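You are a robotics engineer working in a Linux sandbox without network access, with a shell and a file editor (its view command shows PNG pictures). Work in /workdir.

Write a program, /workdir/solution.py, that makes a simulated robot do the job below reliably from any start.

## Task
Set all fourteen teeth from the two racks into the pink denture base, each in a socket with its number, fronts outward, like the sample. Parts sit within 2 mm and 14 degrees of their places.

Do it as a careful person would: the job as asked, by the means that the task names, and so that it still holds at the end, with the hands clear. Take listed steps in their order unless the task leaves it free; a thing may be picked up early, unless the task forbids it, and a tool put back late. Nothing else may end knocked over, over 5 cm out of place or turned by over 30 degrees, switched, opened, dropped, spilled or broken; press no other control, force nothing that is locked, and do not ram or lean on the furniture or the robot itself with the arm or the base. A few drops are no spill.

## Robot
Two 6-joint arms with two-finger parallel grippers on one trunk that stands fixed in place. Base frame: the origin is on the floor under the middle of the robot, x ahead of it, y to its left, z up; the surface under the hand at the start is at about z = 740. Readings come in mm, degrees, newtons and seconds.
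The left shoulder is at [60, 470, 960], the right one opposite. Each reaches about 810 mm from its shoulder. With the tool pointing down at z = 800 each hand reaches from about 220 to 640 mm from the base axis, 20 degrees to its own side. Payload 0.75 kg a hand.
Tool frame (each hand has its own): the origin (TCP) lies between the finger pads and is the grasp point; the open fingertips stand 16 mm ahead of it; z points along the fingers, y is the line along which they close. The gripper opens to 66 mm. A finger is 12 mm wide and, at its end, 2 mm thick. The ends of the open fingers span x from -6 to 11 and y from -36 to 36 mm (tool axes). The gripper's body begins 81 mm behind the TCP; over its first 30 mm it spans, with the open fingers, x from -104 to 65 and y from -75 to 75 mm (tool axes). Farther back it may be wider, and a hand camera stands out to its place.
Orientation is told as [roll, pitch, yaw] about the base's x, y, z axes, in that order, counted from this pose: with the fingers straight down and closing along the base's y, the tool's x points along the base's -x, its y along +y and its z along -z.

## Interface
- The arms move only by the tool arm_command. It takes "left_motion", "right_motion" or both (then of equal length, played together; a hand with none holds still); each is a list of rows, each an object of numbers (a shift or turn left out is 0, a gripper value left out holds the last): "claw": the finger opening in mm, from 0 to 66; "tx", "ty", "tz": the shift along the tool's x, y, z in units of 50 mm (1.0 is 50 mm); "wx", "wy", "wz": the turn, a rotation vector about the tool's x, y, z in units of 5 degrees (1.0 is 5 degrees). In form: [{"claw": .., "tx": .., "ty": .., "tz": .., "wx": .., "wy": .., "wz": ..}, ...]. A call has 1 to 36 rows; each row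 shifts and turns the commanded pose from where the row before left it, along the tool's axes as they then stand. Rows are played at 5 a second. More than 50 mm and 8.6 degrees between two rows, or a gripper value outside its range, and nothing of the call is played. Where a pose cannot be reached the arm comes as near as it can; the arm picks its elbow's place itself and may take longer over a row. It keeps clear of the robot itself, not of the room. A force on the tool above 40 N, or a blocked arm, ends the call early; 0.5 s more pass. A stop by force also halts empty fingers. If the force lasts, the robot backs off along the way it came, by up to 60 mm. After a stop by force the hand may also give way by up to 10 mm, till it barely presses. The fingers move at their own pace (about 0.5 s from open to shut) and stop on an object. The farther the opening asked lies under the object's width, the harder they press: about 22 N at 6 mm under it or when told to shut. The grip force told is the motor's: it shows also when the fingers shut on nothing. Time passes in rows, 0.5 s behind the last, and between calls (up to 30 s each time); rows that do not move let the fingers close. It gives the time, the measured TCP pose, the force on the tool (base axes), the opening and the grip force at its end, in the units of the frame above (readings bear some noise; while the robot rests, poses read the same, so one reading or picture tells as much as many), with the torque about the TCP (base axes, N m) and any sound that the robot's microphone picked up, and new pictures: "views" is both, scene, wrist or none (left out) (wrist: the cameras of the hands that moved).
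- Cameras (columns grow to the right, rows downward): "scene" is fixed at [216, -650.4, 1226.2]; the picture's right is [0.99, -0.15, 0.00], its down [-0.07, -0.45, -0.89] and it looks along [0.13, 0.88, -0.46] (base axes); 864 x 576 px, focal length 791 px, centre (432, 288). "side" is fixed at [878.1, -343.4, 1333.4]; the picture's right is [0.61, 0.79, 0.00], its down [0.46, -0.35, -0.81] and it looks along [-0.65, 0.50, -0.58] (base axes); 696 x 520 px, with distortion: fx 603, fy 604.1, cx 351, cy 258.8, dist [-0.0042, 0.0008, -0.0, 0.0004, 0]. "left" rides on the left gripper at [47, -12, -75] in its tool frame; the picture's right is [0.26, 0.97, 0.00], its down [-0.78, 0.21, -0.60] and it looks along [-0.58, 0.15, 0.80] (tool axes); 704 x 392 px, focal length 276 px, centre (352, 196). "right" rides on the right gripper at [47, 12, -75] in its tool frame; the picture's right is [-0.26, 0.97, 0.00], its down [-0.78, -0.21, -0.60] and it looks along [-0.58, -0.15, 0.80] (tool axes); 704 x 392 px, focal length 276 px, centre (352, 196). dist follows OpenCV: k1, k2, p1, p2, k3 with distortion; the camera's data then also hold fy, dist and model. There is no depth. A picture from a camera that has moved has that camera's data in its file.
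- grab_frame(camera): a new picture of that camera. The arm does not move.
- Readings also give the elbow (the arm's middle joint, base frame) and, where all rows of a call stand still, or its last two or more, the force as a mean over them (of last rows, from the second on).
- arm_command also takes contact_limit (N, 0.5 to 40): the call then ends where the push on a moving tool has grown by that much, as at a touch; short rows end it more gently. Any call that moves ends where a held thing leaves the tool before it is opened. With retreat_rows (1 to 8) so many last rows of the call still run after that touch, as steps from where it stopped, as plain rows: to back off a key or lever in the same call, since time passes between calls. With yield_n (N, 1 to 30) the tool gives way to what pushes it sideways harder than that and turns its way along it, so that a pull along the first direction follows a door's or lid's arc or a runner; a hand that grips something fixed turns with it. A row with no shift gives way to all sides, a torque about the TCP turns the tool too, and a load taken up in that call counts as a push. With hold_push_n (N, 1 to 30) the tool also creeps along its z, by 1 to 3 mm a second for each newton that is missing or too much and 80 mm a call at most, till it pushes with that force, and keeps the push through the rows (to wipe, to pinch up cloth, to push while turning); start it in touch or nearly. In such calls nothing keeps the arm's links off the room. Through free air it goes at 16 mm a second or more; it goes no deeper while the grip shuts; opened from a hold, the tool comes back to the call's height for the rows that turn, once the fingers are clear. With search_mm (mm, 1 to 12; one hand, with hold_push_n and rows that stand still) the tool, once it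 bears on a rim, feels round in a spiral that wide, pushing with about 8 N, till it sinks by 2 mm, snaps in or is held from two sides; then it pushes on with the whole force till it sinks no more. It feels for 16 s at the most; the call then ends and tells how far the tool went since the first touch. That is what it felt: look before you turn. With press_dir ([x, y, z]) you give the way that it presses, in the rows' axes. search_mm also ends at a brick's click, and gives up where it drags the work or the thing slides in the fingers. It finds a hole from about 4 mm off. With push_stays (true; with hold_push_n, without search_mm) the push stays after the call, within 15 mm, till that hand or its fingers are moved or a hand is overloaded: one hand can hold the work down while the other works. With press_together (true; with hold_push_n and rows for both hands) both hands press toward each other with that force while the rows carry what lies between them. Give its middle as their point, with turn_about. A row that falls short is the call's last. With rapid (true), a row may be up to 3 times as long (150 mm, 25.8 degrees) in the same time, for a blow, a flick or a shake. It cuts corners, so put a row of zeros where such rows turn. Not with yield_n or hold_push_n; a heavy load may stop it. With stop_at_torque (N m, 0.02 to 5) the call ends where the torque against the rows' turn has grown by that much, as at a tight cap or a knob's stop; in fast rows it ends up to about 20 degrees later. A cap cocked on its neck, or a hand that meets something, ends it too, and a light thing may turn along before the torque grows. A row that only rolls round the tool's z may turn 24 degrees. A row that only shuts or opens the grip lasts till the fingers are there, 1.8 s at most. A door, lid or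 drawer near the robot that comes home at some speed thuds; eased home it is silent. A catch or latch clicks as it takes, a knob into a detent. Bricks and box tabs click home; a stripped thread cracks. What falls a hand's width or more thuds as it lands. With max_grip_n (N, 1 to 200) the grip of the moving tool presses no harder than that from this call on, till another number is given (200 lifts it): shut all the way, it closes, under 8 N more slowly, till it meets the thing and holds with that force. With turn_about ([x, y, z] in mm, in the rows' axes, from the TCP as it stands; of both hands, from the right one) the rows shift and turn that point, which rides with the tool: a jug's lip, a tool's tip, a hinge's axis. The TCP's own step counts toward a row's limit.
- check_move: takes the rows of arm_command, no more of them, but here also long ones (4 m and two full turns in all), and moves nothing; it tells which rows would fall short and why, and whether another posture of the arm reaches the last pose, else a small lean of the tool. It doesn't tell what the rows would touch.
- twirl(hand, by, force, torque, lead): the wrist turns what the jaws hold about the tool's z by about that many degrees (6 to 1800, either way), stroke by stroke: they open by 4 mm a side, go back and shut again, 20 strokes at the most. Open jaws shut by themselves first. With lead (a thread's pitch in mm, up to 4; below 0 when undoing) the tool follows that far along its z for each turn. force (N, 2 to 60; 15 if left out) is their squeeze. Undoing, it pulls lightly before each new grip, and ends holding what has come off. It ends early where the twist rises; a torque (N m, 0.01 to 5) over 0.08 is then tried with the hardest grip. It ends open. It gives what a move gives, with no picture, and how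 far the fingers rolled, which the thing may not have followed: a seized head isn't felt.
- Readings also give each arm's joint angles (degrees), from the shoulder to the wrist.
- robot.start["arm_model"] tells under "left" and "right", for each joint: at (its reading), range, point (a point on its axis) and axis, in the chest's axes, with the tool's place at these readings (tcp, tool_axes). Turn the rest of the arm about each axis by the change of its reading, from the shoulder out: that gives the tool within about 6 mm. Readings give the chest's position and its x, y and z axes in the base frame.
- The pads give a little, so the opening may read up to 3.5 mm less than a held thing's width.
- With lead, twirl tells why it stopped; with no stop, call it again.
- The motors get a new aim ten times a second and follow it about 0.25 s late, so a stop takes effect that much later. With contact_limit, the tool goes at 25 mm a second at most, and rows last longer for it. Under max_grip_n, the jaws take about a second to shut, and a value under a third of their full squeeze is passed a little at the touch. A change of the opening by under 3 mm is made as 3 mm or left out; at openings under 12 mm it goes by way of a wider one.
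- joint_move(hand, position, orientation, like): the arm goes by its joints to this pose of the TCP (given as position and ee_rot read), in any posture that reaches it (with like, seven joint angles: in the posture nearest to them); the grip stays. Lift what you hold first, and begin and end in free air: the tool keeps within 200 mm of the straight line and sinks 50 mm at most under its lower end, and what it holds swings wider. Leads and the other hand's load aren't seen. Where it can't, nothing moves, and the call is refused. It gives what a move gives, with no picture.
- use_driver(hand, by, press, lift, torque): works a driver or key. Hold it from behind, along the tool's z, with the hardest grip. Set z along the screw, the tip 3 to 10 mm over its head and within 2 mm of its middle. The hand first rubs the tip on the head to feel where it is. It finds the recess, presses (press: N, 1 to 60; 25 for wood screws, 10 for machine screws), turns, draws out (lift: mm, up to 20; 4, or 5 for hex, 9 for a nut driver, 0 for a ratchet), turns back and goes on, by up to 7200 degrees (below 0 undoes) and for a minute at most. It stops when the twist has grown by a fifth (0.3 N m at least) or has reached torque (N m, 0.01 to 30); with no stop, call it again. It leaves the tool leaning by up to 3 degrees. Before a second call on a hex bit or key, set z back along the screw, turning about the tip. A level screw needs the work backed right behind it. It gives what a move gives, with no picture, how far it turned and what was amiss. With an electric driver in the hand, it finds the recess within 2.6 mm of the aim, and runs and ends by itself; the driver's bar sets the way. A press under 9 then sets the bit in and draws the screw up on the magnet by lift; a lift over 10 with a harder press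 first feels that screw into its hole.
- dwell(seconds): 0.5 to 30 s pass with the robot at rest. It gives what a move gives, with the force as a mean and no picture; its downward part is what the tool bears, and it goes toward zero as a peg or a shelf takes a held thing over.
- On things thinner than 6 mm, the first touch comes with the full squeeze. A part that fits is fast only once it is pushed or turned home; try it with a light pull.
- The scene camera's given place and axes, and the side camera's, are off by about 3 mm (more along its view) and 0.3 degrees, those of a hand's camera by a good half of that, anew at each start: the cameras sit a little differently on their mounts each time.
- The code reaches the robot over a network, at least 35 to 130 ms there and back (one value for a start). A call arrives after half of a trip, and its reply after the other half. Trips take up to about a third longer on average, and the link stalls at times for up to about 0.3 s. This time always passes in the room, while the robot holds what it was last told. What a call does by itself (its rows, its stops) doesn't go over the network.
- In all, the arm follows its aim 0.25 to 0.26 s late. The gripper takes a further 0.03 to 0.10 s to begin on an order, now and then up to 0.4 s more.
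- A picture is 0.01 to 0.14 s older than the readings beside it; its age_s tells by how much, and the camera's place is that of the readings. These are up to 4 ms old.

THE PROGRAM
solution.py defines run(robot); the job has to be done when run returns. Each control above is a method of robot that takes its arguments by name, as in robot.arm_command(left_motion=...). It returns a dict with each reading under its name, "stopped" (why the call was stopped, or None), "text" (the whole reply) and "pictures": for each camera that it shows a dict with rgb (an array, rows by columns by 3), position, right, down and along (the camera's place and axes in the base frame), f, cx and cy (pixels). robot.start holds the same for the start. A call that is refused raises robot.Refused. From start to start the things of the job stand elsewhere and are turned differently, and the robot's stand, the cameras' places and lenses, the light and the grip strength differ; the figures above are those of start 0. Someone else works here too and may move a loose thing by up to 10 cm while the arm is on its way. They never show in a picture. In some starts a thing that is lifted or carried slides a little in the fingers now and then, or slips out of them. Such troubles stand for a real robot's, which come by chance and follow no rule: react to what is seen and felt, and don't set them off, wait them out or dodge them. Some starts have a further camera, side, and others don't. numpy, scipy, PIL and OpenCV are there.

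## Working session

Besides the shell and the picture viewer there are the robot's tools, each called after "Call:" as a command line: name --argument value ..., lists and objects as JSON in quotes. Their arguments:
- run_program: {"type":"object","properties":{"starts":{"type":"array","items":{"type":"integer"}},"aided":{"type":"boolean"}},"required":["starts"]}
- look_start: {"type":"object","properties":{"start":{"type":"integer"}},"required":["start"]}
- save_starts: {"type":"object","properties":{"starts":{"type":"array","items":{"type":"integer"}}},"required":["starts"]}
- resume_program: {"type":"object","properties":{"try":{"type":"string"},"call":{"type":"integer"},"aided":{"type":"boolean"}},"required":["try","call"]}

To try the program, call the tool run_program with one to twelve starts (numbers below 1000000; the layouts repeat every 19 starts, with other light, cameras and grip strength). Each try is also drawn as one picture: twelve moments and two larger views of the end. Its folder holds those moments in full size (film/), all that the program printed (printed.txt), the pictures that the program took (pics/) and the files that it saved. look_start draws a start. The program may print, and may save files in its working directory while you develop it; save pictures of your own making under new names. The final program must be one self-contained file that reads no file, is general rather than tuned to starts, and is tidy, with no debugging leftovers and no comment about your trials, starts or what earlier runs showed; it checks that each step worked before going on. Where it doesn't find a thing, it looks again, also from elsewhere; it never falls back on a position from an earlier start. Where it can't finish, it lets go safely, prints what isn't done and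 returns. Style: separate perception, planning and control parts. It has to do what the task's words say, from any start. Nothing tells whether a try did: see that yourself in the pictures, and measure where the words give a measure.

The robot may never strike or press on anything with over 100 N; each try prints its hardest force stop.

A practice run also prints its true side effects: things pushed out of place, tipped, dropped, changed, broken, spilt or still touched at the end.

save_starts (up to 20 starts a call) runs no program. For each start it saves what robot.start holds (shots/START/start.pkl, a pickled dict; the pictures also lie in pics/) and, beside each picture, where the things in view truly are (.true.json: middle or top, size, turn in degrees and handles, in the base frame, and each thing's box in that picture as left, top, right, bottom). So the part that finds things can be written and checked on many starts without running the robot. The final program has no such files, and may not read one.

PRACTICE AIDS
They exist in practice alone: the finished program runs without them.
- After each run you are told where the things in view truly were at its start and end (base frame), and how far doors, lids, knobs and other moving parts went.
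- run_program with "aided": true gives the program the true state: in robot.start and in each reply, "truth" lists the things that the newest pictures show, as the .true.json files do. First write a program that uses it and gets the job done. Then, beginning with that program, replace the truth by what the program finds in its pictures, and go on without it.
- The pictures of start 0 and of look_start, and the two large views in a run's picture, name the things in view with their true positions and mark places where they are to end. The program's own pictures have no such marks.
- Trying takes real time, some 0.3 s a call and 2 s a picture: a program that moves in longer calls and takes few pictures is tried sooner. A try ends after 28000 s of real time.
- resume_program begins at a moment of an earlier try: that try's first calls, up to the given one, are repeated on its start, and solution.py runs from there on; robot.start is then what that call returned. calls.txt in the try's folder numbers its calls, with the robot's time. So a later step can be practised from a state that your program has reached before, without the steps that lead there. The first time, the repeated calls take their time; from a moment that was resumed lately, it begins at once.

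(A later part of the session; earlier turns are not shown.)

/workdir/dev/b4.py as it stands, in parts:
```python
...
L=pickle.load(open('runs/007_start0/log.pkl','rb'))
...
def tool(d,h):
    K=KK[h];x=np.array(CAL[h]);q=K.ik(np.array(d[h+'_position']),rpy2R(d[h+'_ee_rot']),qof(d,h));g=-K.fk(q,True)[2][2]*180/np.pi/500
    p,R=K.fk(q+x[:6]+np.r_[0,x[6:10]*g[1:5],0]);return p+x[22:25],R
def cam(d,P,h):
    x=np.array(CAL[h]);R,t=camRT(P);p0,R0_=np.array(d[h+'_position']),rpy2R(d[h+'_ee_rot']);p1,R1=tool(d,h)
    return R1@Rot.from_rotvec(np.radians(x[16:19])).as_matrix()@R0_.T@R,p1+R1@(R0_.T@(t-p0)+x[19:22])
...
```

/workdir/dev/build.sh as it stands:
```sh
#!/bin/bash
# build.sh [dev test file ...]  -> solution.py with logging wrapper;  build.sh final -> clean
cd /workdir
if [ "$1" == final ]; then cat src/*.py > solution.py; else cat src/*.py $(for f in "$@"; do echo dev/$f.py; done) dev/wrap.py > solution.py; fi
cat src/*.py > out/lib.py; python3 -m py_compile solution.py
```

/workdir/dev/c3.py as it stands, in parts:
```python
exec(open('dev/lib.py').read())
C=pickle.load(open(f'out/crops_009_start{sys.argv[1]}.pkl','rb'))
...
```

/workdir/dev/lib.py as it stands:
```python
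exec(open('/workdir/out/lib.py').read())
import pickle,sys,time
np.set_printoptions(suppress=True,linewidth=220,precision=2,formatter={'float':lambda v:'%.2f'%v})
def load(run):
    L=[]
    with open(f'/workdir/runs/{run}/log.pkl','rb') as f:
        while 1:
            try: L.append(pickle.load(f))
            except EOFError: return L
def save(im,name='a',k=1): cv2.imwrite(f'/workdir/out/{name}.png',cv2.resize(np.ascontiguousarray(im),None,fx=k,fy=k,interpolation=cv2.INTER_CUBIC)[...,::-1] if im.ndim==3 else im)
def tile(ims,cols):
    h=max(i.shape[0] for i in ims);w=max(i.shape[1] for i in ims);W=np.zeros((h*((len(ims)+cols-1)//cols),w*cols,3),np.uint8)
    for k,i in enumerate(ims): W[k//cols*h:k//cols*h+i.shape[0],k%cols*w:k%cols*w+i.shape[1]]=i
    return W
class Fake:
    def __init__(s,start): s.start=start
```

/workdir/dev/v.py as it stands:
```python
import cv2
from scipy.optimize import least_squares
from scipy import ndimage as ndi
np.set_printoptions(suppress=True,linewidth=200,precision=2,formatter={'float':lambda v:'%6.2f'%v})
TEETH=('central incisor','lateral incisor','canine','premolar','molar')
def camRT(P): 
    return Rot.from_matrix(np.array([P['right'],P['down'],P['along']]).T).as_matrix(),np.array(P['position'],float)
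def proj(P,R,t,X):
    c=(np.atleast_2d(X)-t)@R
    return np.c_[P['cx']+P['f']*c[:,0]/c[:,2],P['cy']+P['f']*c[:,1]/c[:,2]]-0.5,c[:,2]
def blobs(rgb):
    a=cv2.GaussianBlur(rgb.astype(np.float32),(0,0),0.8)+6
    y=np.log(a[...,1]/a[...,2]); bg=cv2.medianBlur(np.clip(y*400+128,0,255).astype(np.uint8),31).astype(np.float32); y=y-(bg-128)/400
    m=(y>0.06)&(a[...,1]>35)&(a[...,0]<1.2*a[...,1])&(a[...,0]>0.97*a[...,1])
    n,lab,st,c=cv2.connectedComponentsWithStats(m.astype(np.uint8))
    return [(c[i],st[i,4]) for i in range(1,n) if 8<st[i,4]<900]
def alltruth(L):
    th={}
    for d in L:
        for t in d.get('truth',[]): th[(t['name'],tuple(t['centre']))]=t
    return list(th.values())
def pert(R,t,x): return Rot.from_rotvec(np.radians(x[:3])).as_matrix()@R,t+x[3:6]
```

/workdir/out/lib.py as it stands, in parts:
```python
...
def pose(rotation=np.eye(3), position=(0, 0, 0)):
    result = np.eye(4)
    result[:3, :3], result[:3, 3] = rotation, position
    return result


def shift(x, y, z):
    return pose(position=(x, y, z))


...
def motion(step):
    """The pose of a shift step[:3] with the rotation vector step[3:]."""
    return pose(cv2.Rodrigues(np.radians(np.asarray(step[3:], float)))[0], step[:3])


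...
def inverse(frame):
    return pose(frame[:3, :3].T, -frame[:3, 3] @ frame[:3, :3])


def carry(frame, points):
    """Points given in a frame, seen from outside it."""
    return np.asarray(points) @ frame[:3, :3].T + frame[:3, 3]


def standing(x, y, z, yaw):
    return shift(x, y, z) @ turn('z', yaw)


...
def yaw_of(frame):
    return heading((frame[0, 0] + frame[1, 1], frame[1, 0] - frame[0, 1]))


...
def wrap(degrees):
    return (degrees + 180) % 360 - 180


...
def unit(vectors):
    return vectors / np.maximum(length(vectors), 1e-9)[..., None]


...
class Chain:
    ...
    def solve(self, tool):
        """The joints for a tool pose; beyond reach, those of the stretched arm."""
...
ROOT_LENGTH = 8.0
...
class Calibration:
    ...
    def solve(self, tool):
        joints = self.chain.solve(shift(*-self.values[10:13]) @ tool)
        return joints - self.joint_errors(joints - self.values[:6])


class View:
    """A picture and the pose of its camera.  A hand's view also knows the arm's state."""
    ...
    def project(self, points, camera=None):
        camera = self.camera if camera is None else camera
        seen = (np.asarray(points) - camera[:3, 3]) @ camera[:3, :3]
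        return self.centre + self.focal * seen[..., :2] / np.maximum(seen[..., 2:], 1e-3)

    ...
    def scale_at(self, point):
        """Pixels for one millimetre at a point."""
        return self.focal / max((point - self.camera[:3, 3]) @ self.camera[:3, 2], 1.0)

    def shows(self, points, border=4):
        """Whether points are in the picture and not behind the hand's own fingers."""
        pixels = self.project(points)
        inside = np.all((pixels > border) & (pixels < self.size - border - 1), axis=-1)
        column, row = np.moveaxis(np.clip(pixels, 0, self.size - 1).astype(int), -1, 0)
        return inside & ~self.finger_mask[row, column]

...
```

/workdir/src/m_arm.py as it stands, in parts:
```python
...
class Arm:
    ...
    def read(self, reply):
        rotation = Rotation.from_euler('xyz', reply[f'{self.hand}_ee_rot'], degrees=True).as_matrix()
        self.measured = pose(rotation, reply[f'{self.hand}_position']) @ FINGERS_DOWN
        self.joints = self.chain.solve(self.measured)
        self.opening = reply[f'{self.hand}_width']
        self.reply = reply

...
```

```bash
cd /workdir; cat > dev/d1.py <<'E'
import os
src=open('dev/b4.py').read().split("if __name__")[0];exec(src)
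out=[]
T=[t for t in L[0]['truth'] if 'size' in t][1:]
for i,h,o in((7,'left','right'),(9,'left','right'),(3,'left','right'),(10,'right','left'),(13,'right','left')):
    W=[]
    for k,d in enumerate(L):
        if d['tag']=='show%d'%i:
            P=d['pictures'][o];e=L[k-1];Rc,tc=cam(e,P,o);p,R=tool(e,h)
            W.append(dict(P=P,Rc=R.T@Rc,tc=R.T@(tc-p),w=e[h+'_width']))
    print(i,T[i],len(W),W[0]['w'],W[0]['tc'],W[0]['Rc'].round(2))
    out.append(dict(truth=T[i],W=W))
pickle.dump(out,open('out/close.pkl','wb'))
ims=[]
for o in out:
    row=[]
    for w in o['W']:
        u=proj(w['P'],w['Rc'],w['tc'],np.array([[0,0,20.]]))[0][0].astype(int)
        im=w['P']['rgb'][max(u[1]-90,0):u[1]+90,max(u[0]-60,0):u[0]+60];row.append(cv2.resize((np.clip(im/255*2,0,1)**.8*255).astype(np.uint8),(160,240)))
    row+=[row[0]*0]*(11-len(row));ims.append(np.hstack(row))
cv2.imwrite('out/a.png',np.vstack(ims)[...,::-1])
E
python3 dev/d1.py
```

```text
7 {'name': 'central incisor', 'centre': [420.0, 49.0, 749.0], 'size': [7.0, 6.0, 17.0], 'yaw': -174.0, 'tilt': 0, 'foot_top_z': [740.0, 757.0]} 11 3.1 [  1.53  42.84  22.80] [[ -0.26  -0.87  -0.42]
 [ -0.03   0.44  -0.90]
 [  0.96  -0.22  -0.14]]
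9 {'name': 'canine', 'centre': [503.0, 125.0, 749.0], 'size': [7.0, 7.0, 18.0], 'yaw': 90.0, 'tilt': 0, 'foot_top_z': [740.0, 758.0]} 11 3.8 [  2.58  41.99  27.36] [[ -0.27  -0.87  -0.41]
 [ -0.03   0.44  -0.90]
 [  0.96  -0.23  -0.15]]
3 {'name': 'premolar', 'centre': [378.0, 210.0, 748.0], 'size': [6.0, 8.0, 16.0], 'yaw': 68.0, 'tilt': 0, 'foot_top_z': [740.0, 756.0]} 11 6.7 [  3.32  42.08  27.08] [[ -0.26  -0.87  -0.41]
 [ -0.03   0.44  -0.90]
 [  0.96  -0.22  -0.14]]
10 {'name': 'premolar', 'centre': [363.0, -132.0, 748.0], 'size': [6.0, 8.0, 16.0], 'yaw': -72.0, 'tilt': 0, 'foot_top_z': [740.0, 756.0]} 4 7.2 [ 38.49  24.97  28.46] [[ -0.09   0.85  -0.52]
 [  0.22  -0.50  -0.84]
 [ -0.97  -0.19  -0.15]]
13 {'name': 'molar', 'centre': [472.0, -170.0, 748.0], 'size': [9.0, 10.0, 15.0], 'yaw': -104.0, 'tilt': 0, 'foot_top_z': [740.0, 755.0]} 4 8.9 [ 39.69  24.59  26.51] [[ -0.09   0.85  -0.52]
 [  0.22  -0.49  -0.84]
 [ -0.97  -0.19  -0.14]]
```

View /workdir/out/a.png

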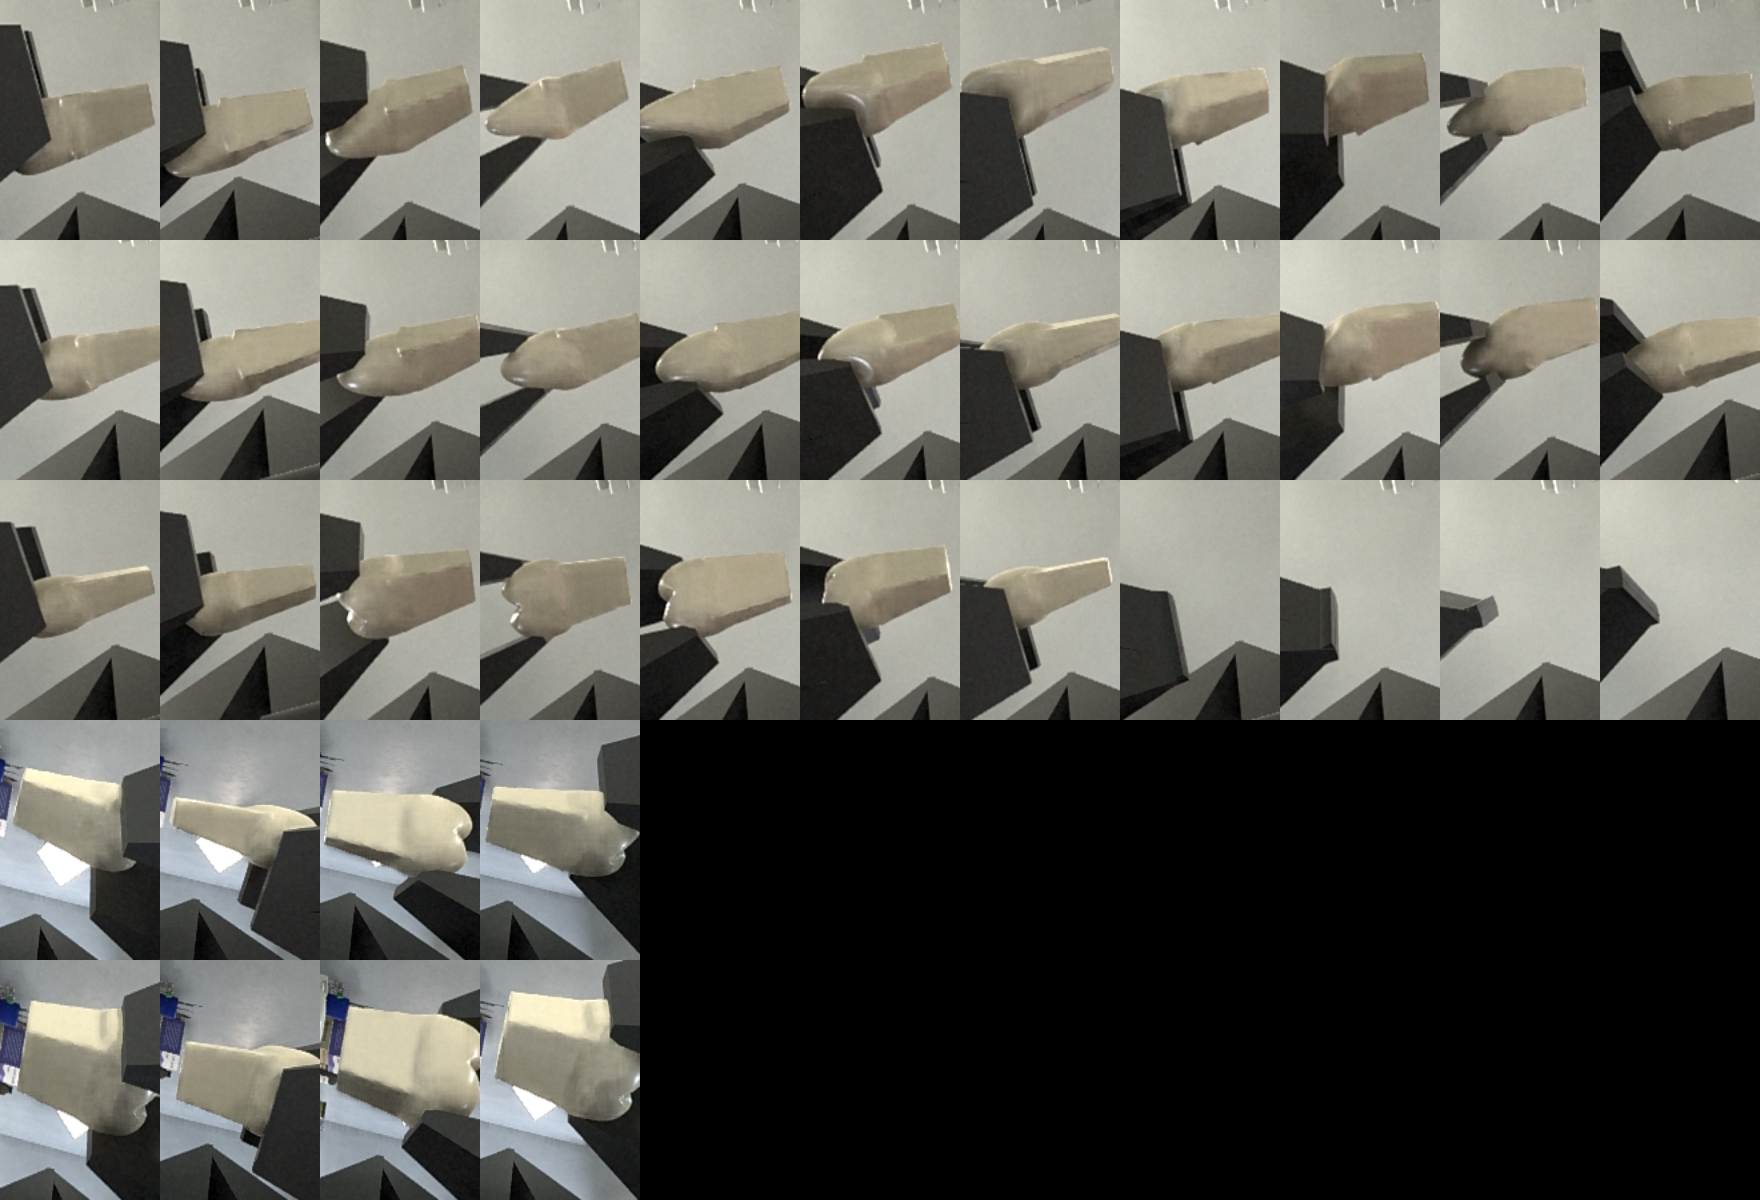

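```bash
cd /workdir; cat > dev/d2.py <<'E'
exec(open('dev/lib.py').read())
ims=[]
for s,ks in((0,(0,3,5)),(8,(1,2,6)),(12,(0,4,7))):
    C=pickle.load(open(f'out/crops_009_start{s}.pkl','rb'))
    for k in ks:
        row=[]
        for w in (C[k]['W'][1],C[k]['W'][4]):
            c=w['colour'][20:76,20:76];Y=(c[...,0]+c[...,1])/2-c[...,2];Rr=c[...,0]-c[...,1]
            g=lambda a:np.repeat((np.clip(a,0,1)*255).astype(np.uint8)[...,None],3,2)
            row+=[(c*200).clip(0,255).astype(np.uint8),g(Y*3+.3),g(np.log((c[...,1]+c[...,0])/2/c[...,2])*1.8+.3),g(Rr*6+.3)]
        ims+=row
save(tile(ims,8),k=3.2)
E
python3 dev/d2.py
```

```text
(no output)
```

View /workdir/out/a.png

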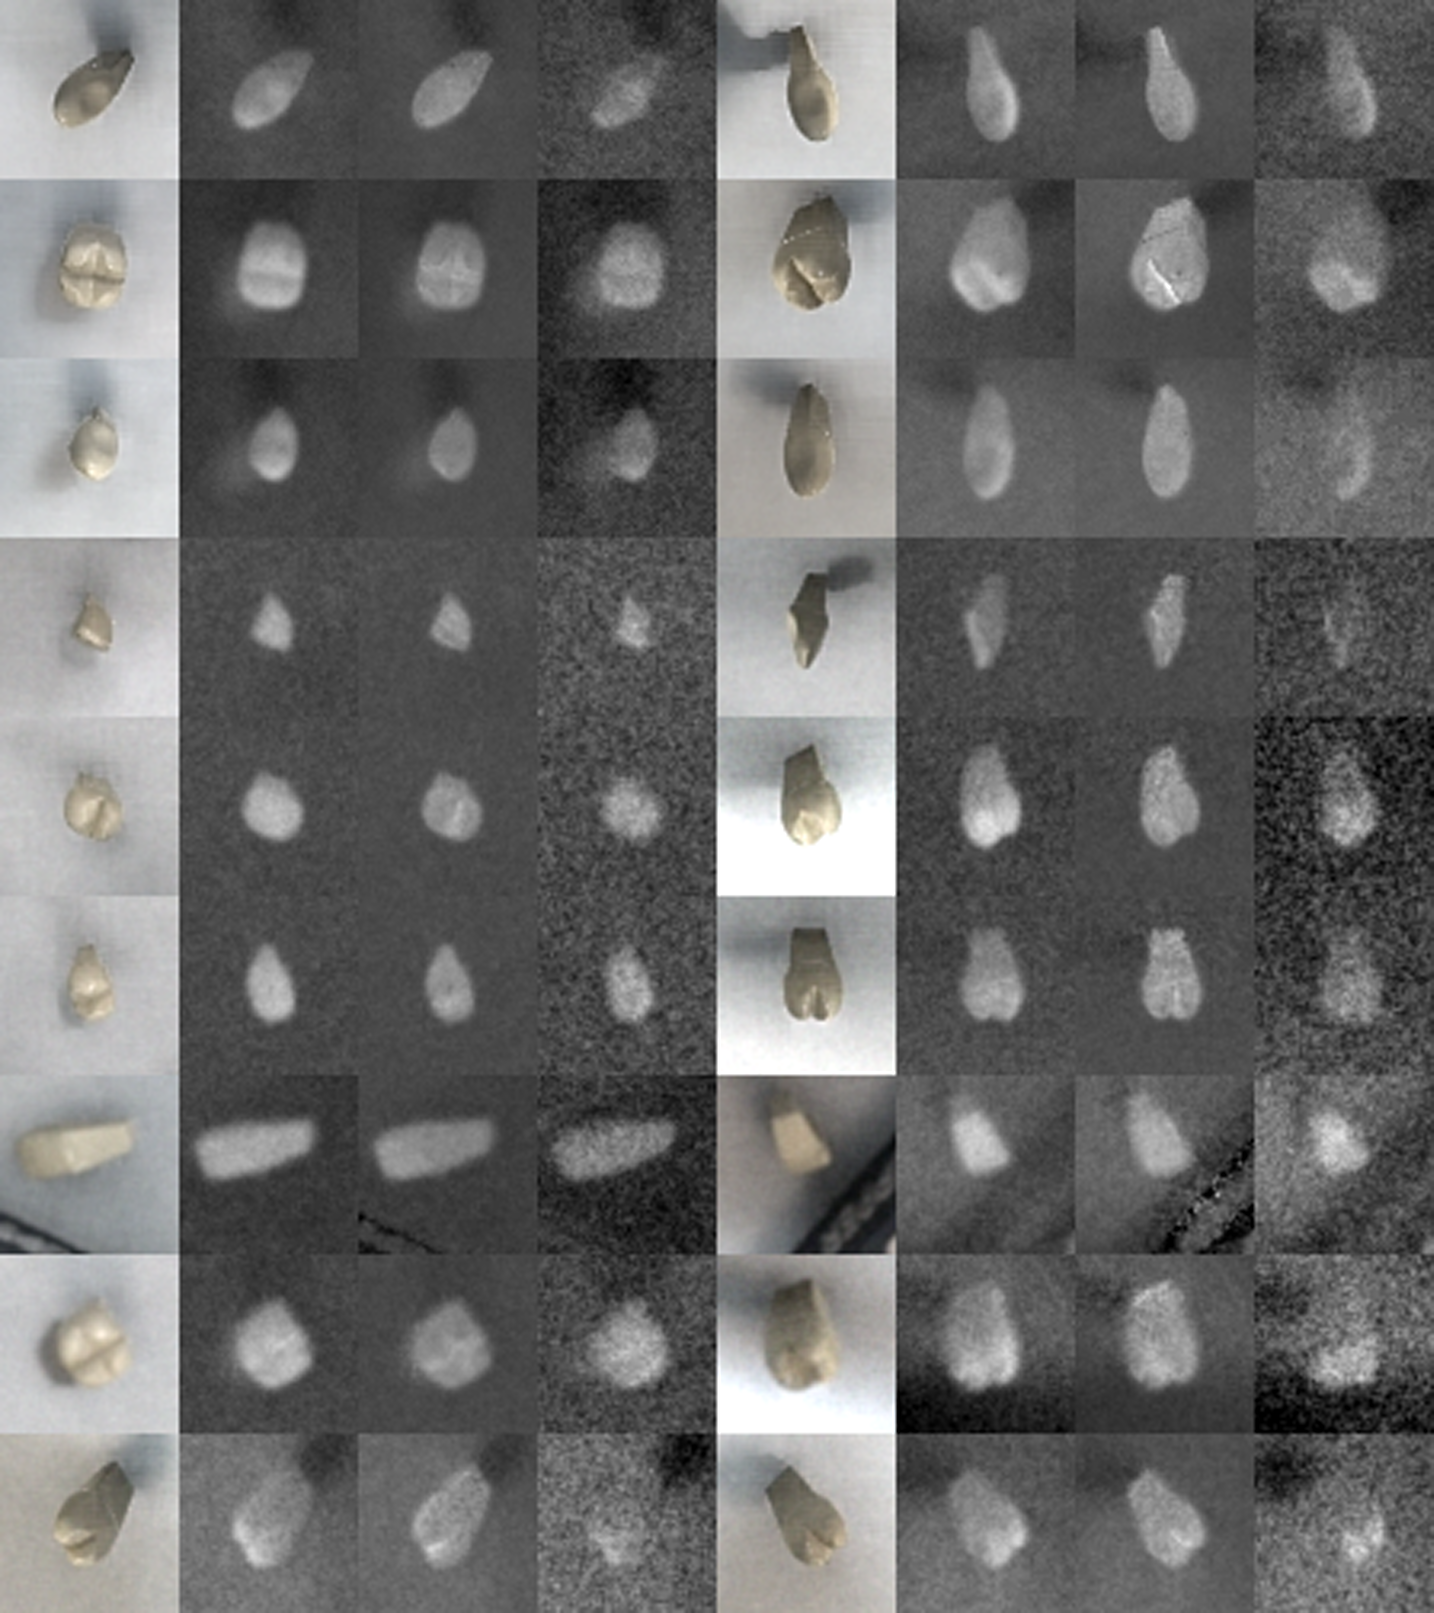

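```bash
cd /workdir; cat > src/bb_teeth.py <<'E'
# Each crown is a blend of lumps with hollows cut out of it.  A lump or hollow is a rounded box,
# mirrored in x: its centre, its half sizes, its squareness and how its y leans with z.
CROWNS = {
}


def rounded_box(x, y, z, numbers):
    """About how far points are from the surface of a lump."""
    *centre, a, b, c, power, lean = numbers
    parts = [np.abs(offset) / half + 1e-4 for offset, half in
             ((np.abs(x) - centre[0], a), (y - centre[1] - lean * (z - centre[2]), b), (z - centre[2], c))]
    size = sum(part ** power for part in parts) ** (1 / power)
    slope = np.sqrt(sum((part ** (power - 1) / half) ** 2 for part, half in zip(parts, (a, b, c))))
    return (size - 1) * size ** (power - 1) / slope


class Shape:
    """A kind of tooth.  Its frame is at the root's tip, with z up and the front toward -y."""

    STEP = 0.25
    CORNER = np.array([-6.5, -7.0, -1.5])
    COUNTS = np.array([53, 57, 87])

    def __init__(self, kind, root, lumps, hollows):
        self.kind = kind
        x, y, z = np.ix_(*[low + self.STEP * np.arange(count) for low, count in zip(self.CORNER, self.COUNTS)])
        crown = -0.35 * np.log(sum(np.exp(-rounded_box(x, y, z, lump) / 0.35) for lump in lumps))
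        for hollow in hollows:
            crown = 0.15 * np.logaddexp(crown / 0.15, -rounded_box(x, y, z, hollow) / 0.15)
        depth, front, back, tip = root
        size = tip + (1 - tip) * z / ROOT_LENGTH
        sides = np.abs(x) - size * (front + back) / 4 - y * (back - front) / depth / 2
        walls = np.maximum(np.maximum(sides, np.abs(y) - size * depth / 2), np.abs(z - 4) - ROOT_LENGTH / 2)
        self.distances = np.minimum(crown, walls).astype(np.float32)
        normals = unit(np.stack(np.gradient(self.distances), -1))
        shelter = ndimage.gaussian_filter(np.clip(0.5 - self.distances / self.STEP, 0, 1), 1.0 / self.STEP)
        self.table = np.concatenate([self.distances[..., None], normals, shelter[..., None]], -1).reshape(-1, 5)

    @cached_property
    def surface(self):
        """Points all over the tooth."""
        cells = np.argwhere(np.abs(self.distances[::2, ::2, ::2]) < self.STEP) * 2
        values = self.table[np.ravel_multi_index(cells.T, self.COUNTS)]
        return self.CORNER + cells * self.STEP - values[:, :1] * values[:, 1:4]

    @cached_property
    def height(self):
        return self.surface[:, 2].max()

    def cells(self, points):
        return np.clip((points - self.CORNER) / self.STEP, 0, self.COUNTS - 1.001)

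    def lookup(self, points):
        """For each point: its distance from the surface, the normal, and how sheltered it is."""
        cells = self.cells(points)
        whole = cells.astype(int)
        strides = np.array([self.COUNTS[1] * self.COUNTS[2], self.COUNTS[2], 1])
        values = self.table[(np.indices((2, 2, 2)).T @ strides)[..., None] + whole @ strides]
        for share in (cells - whole).T[::-1, :, None].astype(np.float32):
            values = values[0] + share * (values[1] - values[0])
        return values

    def trace(self, origins, directions):
        """Follow rays: which come near the tooth, and how far it is to their first and deepest points."""
        with np.errstate(divide='ignore'):
            ends = (np.array([self.CORNER + 1, self.CORNER + self.COUNTS * self.STEP - 1])[:, None] - origins) / directions
        near, far = ends.min(0).max(1), ends.max(0).min(1)
        rays = np.flatnonzero(far > near)
        origins, directions, near, far = origins[rays], directions[rays], near[rays], far[rays]

        def distances(along):
            cells = (self.cells(origins + along[..., None] * directions) + 0.5).astype(int)
            return self.distances[cells[..., 0], cells[..., 1], cells[..., 2]]

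        along, first = near, near
        least = np.full(len(rays), 9.0)
        deepest = near
        for _ in range(22):
            distance = distances(along)
            first = np.where((distance < least) & (least > 0.0), along, first)
            deepest, least = np.where(distance < least, along, deepest), np.minimum(distance, least)
            along = np.minimum(along + np.maximum(0.85 * distance, 0.5), far)
        keep = least < 0.8
        rays, origins, directions, first, deepest = (item[keep] for item in (rays, origins, directions, first, deepest))
        for step in (0.4, 0.2):
            trials = deepest + np.array([[-step], [0], [step]])
            values = self.lookup((origins + trials[..., None] * directions).reshape(-1, 3))[:, 0].reshape(3, -1)
            deepest = trials[values.argmin(0), np.arange(len(rays))]
        return rays, first, deepest


E
cat > src/f_fit.py <<'E'
# ======================================================================================
# Perception: fitting a tooth's shape to pictures
# ======================================================================================

def blurred(images, sigma):
    """Blur a stack of square images with any number of channels."""
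    return cv2.GaussianBlur(images.reshape(-1, *images.shape[2:]), (0, 0), sigma).reshape(images.shape)


def fill_in(images, known):
    """Spread the known pixels of a stack of images over the others."""
    result, total = 0, 1e-12
    for sigma, share in ((1.0, 1.0), (2.0, 1e-2), (4.0, 1e-4), (12.0, 1e-6)):
        weights = known[..., None].astype(np.float32)
        result = result + share * np.array([cv2.GaussianBlur(image, (0, 0), sigma) for image in images * weights])
        total = total + share * np.array([cv2.GaussianBlur(image, (0, 0), sigma) for image in weights])[..., None]
    return np.where(known[..., None], images, result / total)


@dataclass
class Match:
    """A shape in a pose, and how badly it fits the pictures."""
    shape: Shape
    frame: np.ndarray
    cost: float
    offsets: np.ndarray     # for each view, pixels by which the picture lies off its calibration


class Patches:
    """The parts of some views round a place, to be compared with drawings of a tooth.

    A drawing is the background, filled in from around the tooth, with the shape laid over it,
    shaded by whatever light fits best.  Brightness and yellowness are compared.
    """

    NOISE = np.array([0.045, 0.02], np.float32)

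    def __init__(self, views, centre, radius=10.0, blur=0.8):
        self.views, self.blur = views, blur
        reach = [view.project(centre + radius * np.vstack([np.eye(3), -np.eye(3)])) - view.project(centre) for view in views]
        self.side = 2 * int(np.abs(reach).max()) + 8
        square = np.indices((self.side, self.side)).T
        self.pixels = np.array([square + np.round(view.project(centre)).astype(int) - self.side // 2 for view in views])
        inside = np.array([np.all((pixels >= 0) & (pixels < view.size), -1) for view, pixels in zip(views, self.pixels)])

        def cut(name):
            return np.array([getattr(view, name)[tuple(np.clip(pixels, 0, view.size - 1).T[::-1])].swapaxes(0, 1)
                             for view, pixels in zip(views, self.pixels)])

        self.image = blurred(cut('colour') @ np.array([[0.3, 0.5], [0.6, 0.5], [0.1, -1]], np.float32), 0.5)
        self.usable = inside & ~cut('finger_mask')
        smooth = blurred(self.image, 0.8)
        ratio = smooth[..., 1] / (smooth[..., 0] + 0.1)
        self.ivory = ratio - np.median(ratio, axis=(1, 2), keepdims=True) > 0.09
        self.separate(self.ivory)

    def separate(self, teeth):
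        disc = cv2.getStructuringElement(cv2.MORPH_ELLIPSE, (7, 7))
        covered = np.array([cv2.dilate(mask.astype(np.uint8), disc) > 0 for mask in teeth])
        self.background = fill_in(self.image, self.usable & ~covered)
        self.weights = (self.usable[..., None] / self.NOISE).astype(np.float32)

    def cast(self, shape, frame, offsets):
        """The rays that meet a shape: their pixels, directions, first and deepest points, and widths."""
        directions = np.vstack([view.rays(pixels - offset).reshape(-1, 3)
                                for view, pixels, offset in zip(self.views, self.pixels, offsets)])
        origins = np.repeat([view.camera[:3, 3] for view in self.views], self.side ** 2, axis=0)
        rays, first, deepest = shape.trace(carry(inverse(frame), origins), directions @ frame[:3, :3])
        origins, directions = origins[rays], directions[rays]
        widths = np.array([1 / view.scale_at(frame[:3, 3]) for view in self.views])[rays // self.side ** 2]
        return rays, directions, origins + first[:, None] * directions, origins + deepest[:, None] * directions, widths

    def draw(self, shape, frame, cast):
        """Images of the terms that the shading is made of; the first is how much of a pixel is covered."""
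        rays, directions, first, deepest, widths = cast
        back = inverse(frame)
        cover = np.clip(0.5 - shape.lookup(carry(back, deepest))[:, 0] / widths / 1.2, 0, 1)
        points, directions = carry(back, first), directions @ frame[:3, :3]
        values = shape.lookup(points)
        points = points + directions * np.clip(values[:, 0] / np.maximum(-(values[:, 1:4] * directions).sum(1), 0.35), -0.6, 0.3)[:, None]
        values = shape.lookup(points)
        x, y, z = frame[:3, :3] @ unit(values[:, 1:4]).T
        shelter = values[:, 4] + 0.36 * values[:, 0] - 0.4
        terms = np.zeros((self.image[..., 0].size, 11), np.float32)
        terms[rays] = (cover * np.array([np.ones_like(x), x, y, z, x * y, x * z, y * z, x * x - y * y, z * z - 0.3,
                                         4 * shelter, points[:, 2] / 10 - 1])).T
        return terms.reshape(*self.image.shape[:3], -1)

    def compose(self, terms, light, tint):
        """The drawing for a given light."""
        layers = np.stack([terms[..., 0], (terms @ light[:, None, :, None])[..., 0]], -1)
        sharp, soft = blurred(layers, self.blur), blurred(layers, np.hypot(self.blur, 0.8))
        cover = np.stack([sharp[..., 0], soft[..., 0]], -1)
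        return np.stack([sharp[..., 1], soft[..., 1] * tint[:, None, None]], -1) + (1 - cover) * self.background

    STIFFNESS = np.diag([0.1, 20, 20, 20, 100, 100, 100, 100, 100, 100, 100]).astype(np.float32)

    def illuminate(self, terms):
        """The light and tint that fit best, the misfit that is left, and each pixel's trust."""
        count = len(self.views)
        basis = blurred(terms, self.blur)
        wanted = (self.image[..., 0] - (1 - basis[..., 0]) * self.background[..., 0]).reshape(count, -1, 1)
        basis, trust = basis.reshape(count, -1, 11), np.ones_like(self.image)
        for _ in range(2):
            weighted = (basis * (trust * self.weights ** 2)[..., 0].reshape(count, -1, 1)).swapaxes(1, 2)
            light = np.linalg.solve(weighted @ basis + self.STIFFNESS, weighted @ wanted)[..., 0]
            plain = self.compose(terms, light, np.zeros(count, np.float32))
            yellow = blurred((terms @ light[:, None, :, None])[..., 0], np.hypot(self.blur, 0.8))
            weighted = yellow * (trust * self.weights ** 2)[..., 1]
            tint = np.clip((weighted * (self.image - plain)[..., 1]).sum((1, 2)) / ((weighted * yellow).sum((1, 2)) + 1e-6), 0.17, 0.45)
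            plain[..., 1] += yellow * tint[:, None, None]
            misfit = (plain - self.image) * self.weights
            trust = 1 / (1 + misfit ** 2 / 4)
        return light, tint, misfit, trust, basis

    def cost(self, misfit):
        return float(4 * np.log1p(misfit ** 2 / 4).sum())

    def slopes(self, images, basis, trust):
        """Columns of a least-squares problem from changed drawings, less what the light could explain."""
        count = len(self.views)
        root = self.weights * np.sqrt(trust)
        columns = (np.stack(images, -1) * root[..., None]).reshape(count, -1, 2, len(images))
        basis = basis * root[..., 0].reshape(count, -1, 1)
        across = basis.swapaxes(1, 2)
        columns[:, :, 0] -= basis @ np.linalg.solve(across @ basis + self.STIFFNESS, across @ columns[:, :, 0])
        return columns.reshape(count, -1, len(images))

    def score(self, shape, frame, offsets=None):
        offsets = np.zeros((len(self.views), 2)) if offsets is None else offsets
        misfit = self.illuminate(self.draw(shape, frame, self.cast(shape, frame, offsets)))[2]
        return Match(shape, frame, self.cost(misfit), offsets)
E
python3 - <<'E'
exec(open('/workdir/dev/lib.py').read())
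import collections
for s in(0,8,12):
    C=pickle.load(open(f'/workdir/out/crops_009_start{s}.pkl','rb'))
    print(s,[(o['truth']['name'][:4],o['truth']['tilt'],(o['p']-o['truth']['centre']).round(1).tolist()) for o in C])
E
```

```text
0 [('cani', 0, [-1.2, 0.6, 0.0]), ('prem', 0, [-0.9, 1.0, 1.0]), ('prem', 0, [-0.7, 0.6, 1.0]), ('mola', 0, [-0.8, 0.0, 1.0]), ('mola', 0, [-1.0, 0.6, 1.0]), ('cani', 0, [-1.3, 0.1, 0.0]), ('prem', 0, [-0.7, 0.7, 1.0]), ('mola', 0, [-1.1, 0.8, 1.0]), ('cent', 0, [-0.4, 0.4, 0.0]), ('late', 0, [-1.8, -0.4, 1.0]), ('late', 0, [-1.1, -0.1, 1.0]), ('prem', 0, [-1.7, 0.1, 1.0]), ('mola', 0, [-1.6, -0.9, 1.0])]
8 [('cent', 0, [5.2, 1.1, 0.0]), ('late', 0, [5.1, 1.7, 1.0]), ('prem', 0, [5.4, 1.7, 1.0]), ('prem', 0, [5.7, 2.1, 1.0]), ('mola', 0, [4.8, 1.8, 1.0]), ('late', 0, [5.3, 2.1, 1.0]), ('prem', 0, [5.4, 1.4, 1.0]), ('mola', 0, [5.6, 2.2, 1.0]), ('cani', 0, [3.4, 0.4, 0.0]), ('mola', 0, [4.4, 1.1, 1.0]), ('cent', 0, [4.0, 0.5, 0.0]), ('cani', 0, [4.3, -0.1, 0.0]), ('prem', 0, [4.2, 1.2, 1.0]), ('mola', 0, [3.9, 1.0, 1.0])]
12 [('cent', 108, [-0.5, -0.6, 6.0]), ('late', 0, [0.5, -0.4, 1.0]), ('prem', 0, [0.5, -0.7, 1.0]), ('mola', 0, [0.5, 0.0, 1.0]), ('mola', 0, [1.2, -1.7, 1.0]), ('cent', 0, [1.3, -3.7, 0.0]), ('cani', 0, [1.6, -2.6, 0.0]), ('prem', 0, [0.8, -3.9, 1.0]), ('late', 0, [-0.1, -3.3, 1.0]), ('cani', 0, [-0.5, -2.8, 0.0]), ('prem', 0, [0.7, -2.5, 1.0]), ('prem', 0, [-0.5, -3.7, 1.0]), ('mola', 0, [-0.8, -2.7, 1.0]), ('mola', 0, [0.0, -3.5, 1.0])]
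```

```bash
cd /workdir; python3 - <<'E'
s=open('src/f_fit.py').read()
a=s.index("    def __init__(self, views, centre");b=s.index("        inside = np.array")
s=s[:a]+'''    def __init__(self, views, corners, blur=0.8):
        self.views, self.blur = views, blur
        outlines = np.array([view.project(corners) for view in views])
        size = np.ptp(outlines, axis=1).max(0).astype(int) + 10
        starts = np.round((outlines.min(1) + outlines.max(1) - size) / 2).astype(int)
        self.pixels = starts[:, None, None] + np.indices(size).T
        self.area = size.prod()
'''+s[b:]
s=s.replace("self.side ** 2","self.area")
s+='''
    def columns(self, shape, frame, cast, light, tint, drawing, turns):
        """How the drawing changes with each shift, and with some turns, of the shape about its middle."""
        middle, changes = shift(0, 0, shape.height / 2), []
        for index in [0, 1, 2] + turns:
            size = 0.1 if index < 3 else 1.5
            moved = frame @ middle @ motion(np.eye(6)[index] * size) @ inverse(middle)
            changes.append((self.compose(self.draw(shape, moved, cast), light, tint) - drawing) / size)
        return changes

    def refine(self, shape, frame, spread, rounds=6, slack=0.5, offsets=None):
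        """Improve a pose.  spread is how far it may be off, along and about the tooth's own axes;
        slack is how many pixels each view may be off."""
        count, spread = len(self.views), np.asarray(spread, float)
        turns = [index for index in (3, 4, 5) if spread[index] > 0]
        free, middle = [0, 1, 2] + turns, shift(0, 0, shape.height / 2)
        scales = np.r_[spread[free], np.full(2 * count, slack)]
        x = np.r_[np.zeros(len(free)), np.zeros(2 * count) if offsets is None else offsets.ravel() / slack]
        best = None
        for remaining in range(rounds, -1, -1):
            moved = frame @ middle @ motion((x * scales)[:len(free)] @ np.eye(6)[free]) @ inverse(middle)
            offsets = (x * scales)[len(free):].reshape(-1, 2)
            cast = self.cast(shape, moved, offsets)
            terms = self.draw(shape, moved, cast)
            light, tint, misfit, trust, basis = self.illuminate(terms)
            match = Match(shape, moved, self.cost(misfit) + self.DOUBT * x @ x, offsets)
            gain = np.inf if best is None else best.cost - match.cost
            best = match if gain > 0 else best
            if not remaining or gain < 0.002 * match.cost:
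                return best
            drawing = self.compose(terms, light, tint)
            slopes = self.slopes(self.columns(shape, moved, cast, light, tint, drawing, turns), basis, trust)
            jacobian = np.zeros((count, slopes.shape[1], len(x)), np.float32)
            jacobian[..., :len(free)] = slopes
            for index, view in enumerate(self.views):
                across = moved[:3, :3].T @ view.camera[:3, :2] / view.scale_at(moved[:3, 3])
                jacobian[index, :, len(free) + 2 * index:][:, :2] = slopes[index, :, :3] @ across
            jacobian = jacobian.reshape(-1, len(x)) * scales
            x = x - 1.2 * np.linalg.solve(jacobian.T @ jacobian + self.DOUBT * np.eye(len(x)),
                                          jacobian.T @ (misfit * np.sqrt(trust)).ravel() + self.DOUBT * x)

    DOUBT = 8.0
'''
open('src/f_fit.py','w').write(s)
E
cat > dev/teeth.py <<'E'
exec(open('/workdir/dev/lib.py').read())
import json,os
KINDS=['central incisor','lateral incisor','canine','premolar','molar']
INIT={
'central incisor':dict(root=[5.6,6.4,3.7,.6],lumps=[[0,0,10.3,2.9,2.8,4.0,2.3,0],[0,-.8,13.2,3.5,1.5,3.8,3,0]],hollows=[[0,3.2,14.5,2.8,2.8,3.5,2,0]]),
'lateral incisor':dict(root=[4.95,4.95,2.9,.6],lumps=[[0,0,10.0,2.3,2.6,3.6,2.3,0],[0,-.7,12.6,2.65,1.4,3.4,3,0]],hollows=[[0,3.0,13.8,2.1,2.6,3.1,2,0]]),
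'canine':dict(root=[6.15,5.5,3.4,.6],lumps=[[0,0,11,3.2,3.3,4.6,2.2,0],[0,-.5,13.5,2.7,2.2,4.5,2,0]],hollows=[[0,3.8,14.5,2.4,2.3,3,2,0]]),
'premolar':dict(root=[6.8,4.25,4.25,.6],lumps=[[0,0,10.5,2.8,4,3.4,2.3,0],[0,-1.8,12.7,2.3,2,3,2,0],[0,1.8,12.7,2.3,2,3,2,0]],hollows=[[0,0,16,8,1.2,2.3,1.3,0]]),
'molar':dict(root=[8,7.05,7.05,.6],lumps=[[0,0,10.3,4.4,4.9,3.3,2.6,0],[1.9,-2.2,12.4,2.2,2.3,2.6,2,0],[1.9,2.2,12.4,2.2,2.3,2.6,2,0]],hollows=[[0,0,15.5,10,1.4,2.6,1.3,0],[0,0,15.8,1.2,10,2.2,1.3,0]]),
}
def params(kind):
    f=f'/workdir/out/shape_{kind[:4]}.json'
    return json.load(open(f)) if os.path.exists(f) else INIT[kind]
def mk(kind,p=None):
    p=p or params(kind);return Shape(kind,p['root'],p['lumps'],p['hollows'])
def cview(w):
    v=View(w['pic']);v.__dict__['colour']=w['colour'];v.__dict__['finger_mask']=w['mask'];return v
def box(p,r=5.2,lo=-9,hi=9): return p+np.array([[r*np.cos(a),r*np.sin(a),z] for a in np.arange(8)*np.pi/4 for z in(lo,hi)])
def picture(P,m):
    terms=P.draw(m.shape,m.frame,P.cast(m.shape,m.frame,m.offsets));light,tint,mis,tr,b=P.illuminate(terms);d=P.compose(terms,light,tint)
    def rgb(a): return (np.stack([a[...,0]+a[...,1]*.25,a[...,0],a[...,0]-a[...,1]*.9],-1)*190).clip(0,255).astype(np.uint8)
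    r=(np.stack([mis[...,0],mis[...,0]*.5+mis[...,1]*.5,mis[...,1]],-1)*25+128).clip(0,255).astype(np.uint8)
    return np.vstack([np.hstack(list(x)) for x in(rgb(P.image),rgb(d),r)])
E
cat > dev/d3.py <<'E'
exec(open('dev/teeth.py').read())
C=pickle.load(open(f'out/crops_009_start{sys.argv[1]}.pkl','rb'));ims=[]
for kind in KINDS:
    o=[o for o in C if o['truth']['name']==kind and o['truth']['tilt']<5][0];t0=time.time();S=mk(kind);t1=time.time()
    P=Patches([cview(w) for w in o['W']],box(o['p']));t2=time.time()
    for fl in(180,0):
        m=P.refine(S,standing(*o['p'][:2],740,o['truth']['yaw']+o['dyaw']+fl),[2,2,1,0,0,15]);print(kind,fl,m.cost,m.frame[:3,3]-o['p'],wrap(yaw_of(m.frame)-o['truth']['yaw']-fl),P.image.shape,'%.2f %.2f %.2f'%(t1-t0,t2-t1,time.time()-t2))
    ims.append(picture(P,m))
save(tile(ims,2),k=2.4)
E
dev/build.sh t1; export OMP_NUM_THREADS=1; python3 dev/d3.py 0
```

```text
central incisor 180 5817.262873390979 [0.96 -0.31 -9.30] 1.2141911622464931 (6, 56, 39, 2) 0.04 0.01 0.21
central incisor 0 4829.9038524759735 [-0.47 0.16 -9.88] 5.805119135015843 (6, 56, 39, 2) 0.04 0.01 0.42
lateral incisor 180 6212.752081941968 [0.35 0.39 -9.54] 2.0349957608897 (7, 57, 47, 2) 0.04 0.01 0.18
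lateral incisor 0 3919.158050668739 [0.70 -0.09 -9.82] 1.8508561570022835 (7, 57, 47, 2) 0.04 0.01 0.40
canine 180 7256.627463957091 [0.67 -0.26 -10.08] 9.868441873106747 (7, 57, 47, 2) 0.03 0.01 0.30
canine 0 6368.995799687835 [0.11 0.31 -9.90] 1.9052431954182794 (7, 57, 47, 2) 0.03 0.01 0.59
premolar 180 3651.822797527167 [-0.23 -0.00 -10.25] -1.0058354273418786 (6, 56, 37, 2) 0.03 0.01 0.24
premolar 0 3635.1557144945455 [-0.25 0.04 -10.13] -1.4738832041915657 (6, 56, 37, 2) 0.03 0.01 0.45
molar 180 8129.524500723078 [-0.09 0.17 -10.30] -1.0137529831625898 (6, 56, 37, 2) 0.04 0.00 0.31
molar 0 8116.751537075627 [0.05 0.19 -10.34] -1.3595310011328081 (6, 56, 37, 2) 0.04 0.00 0.61
```

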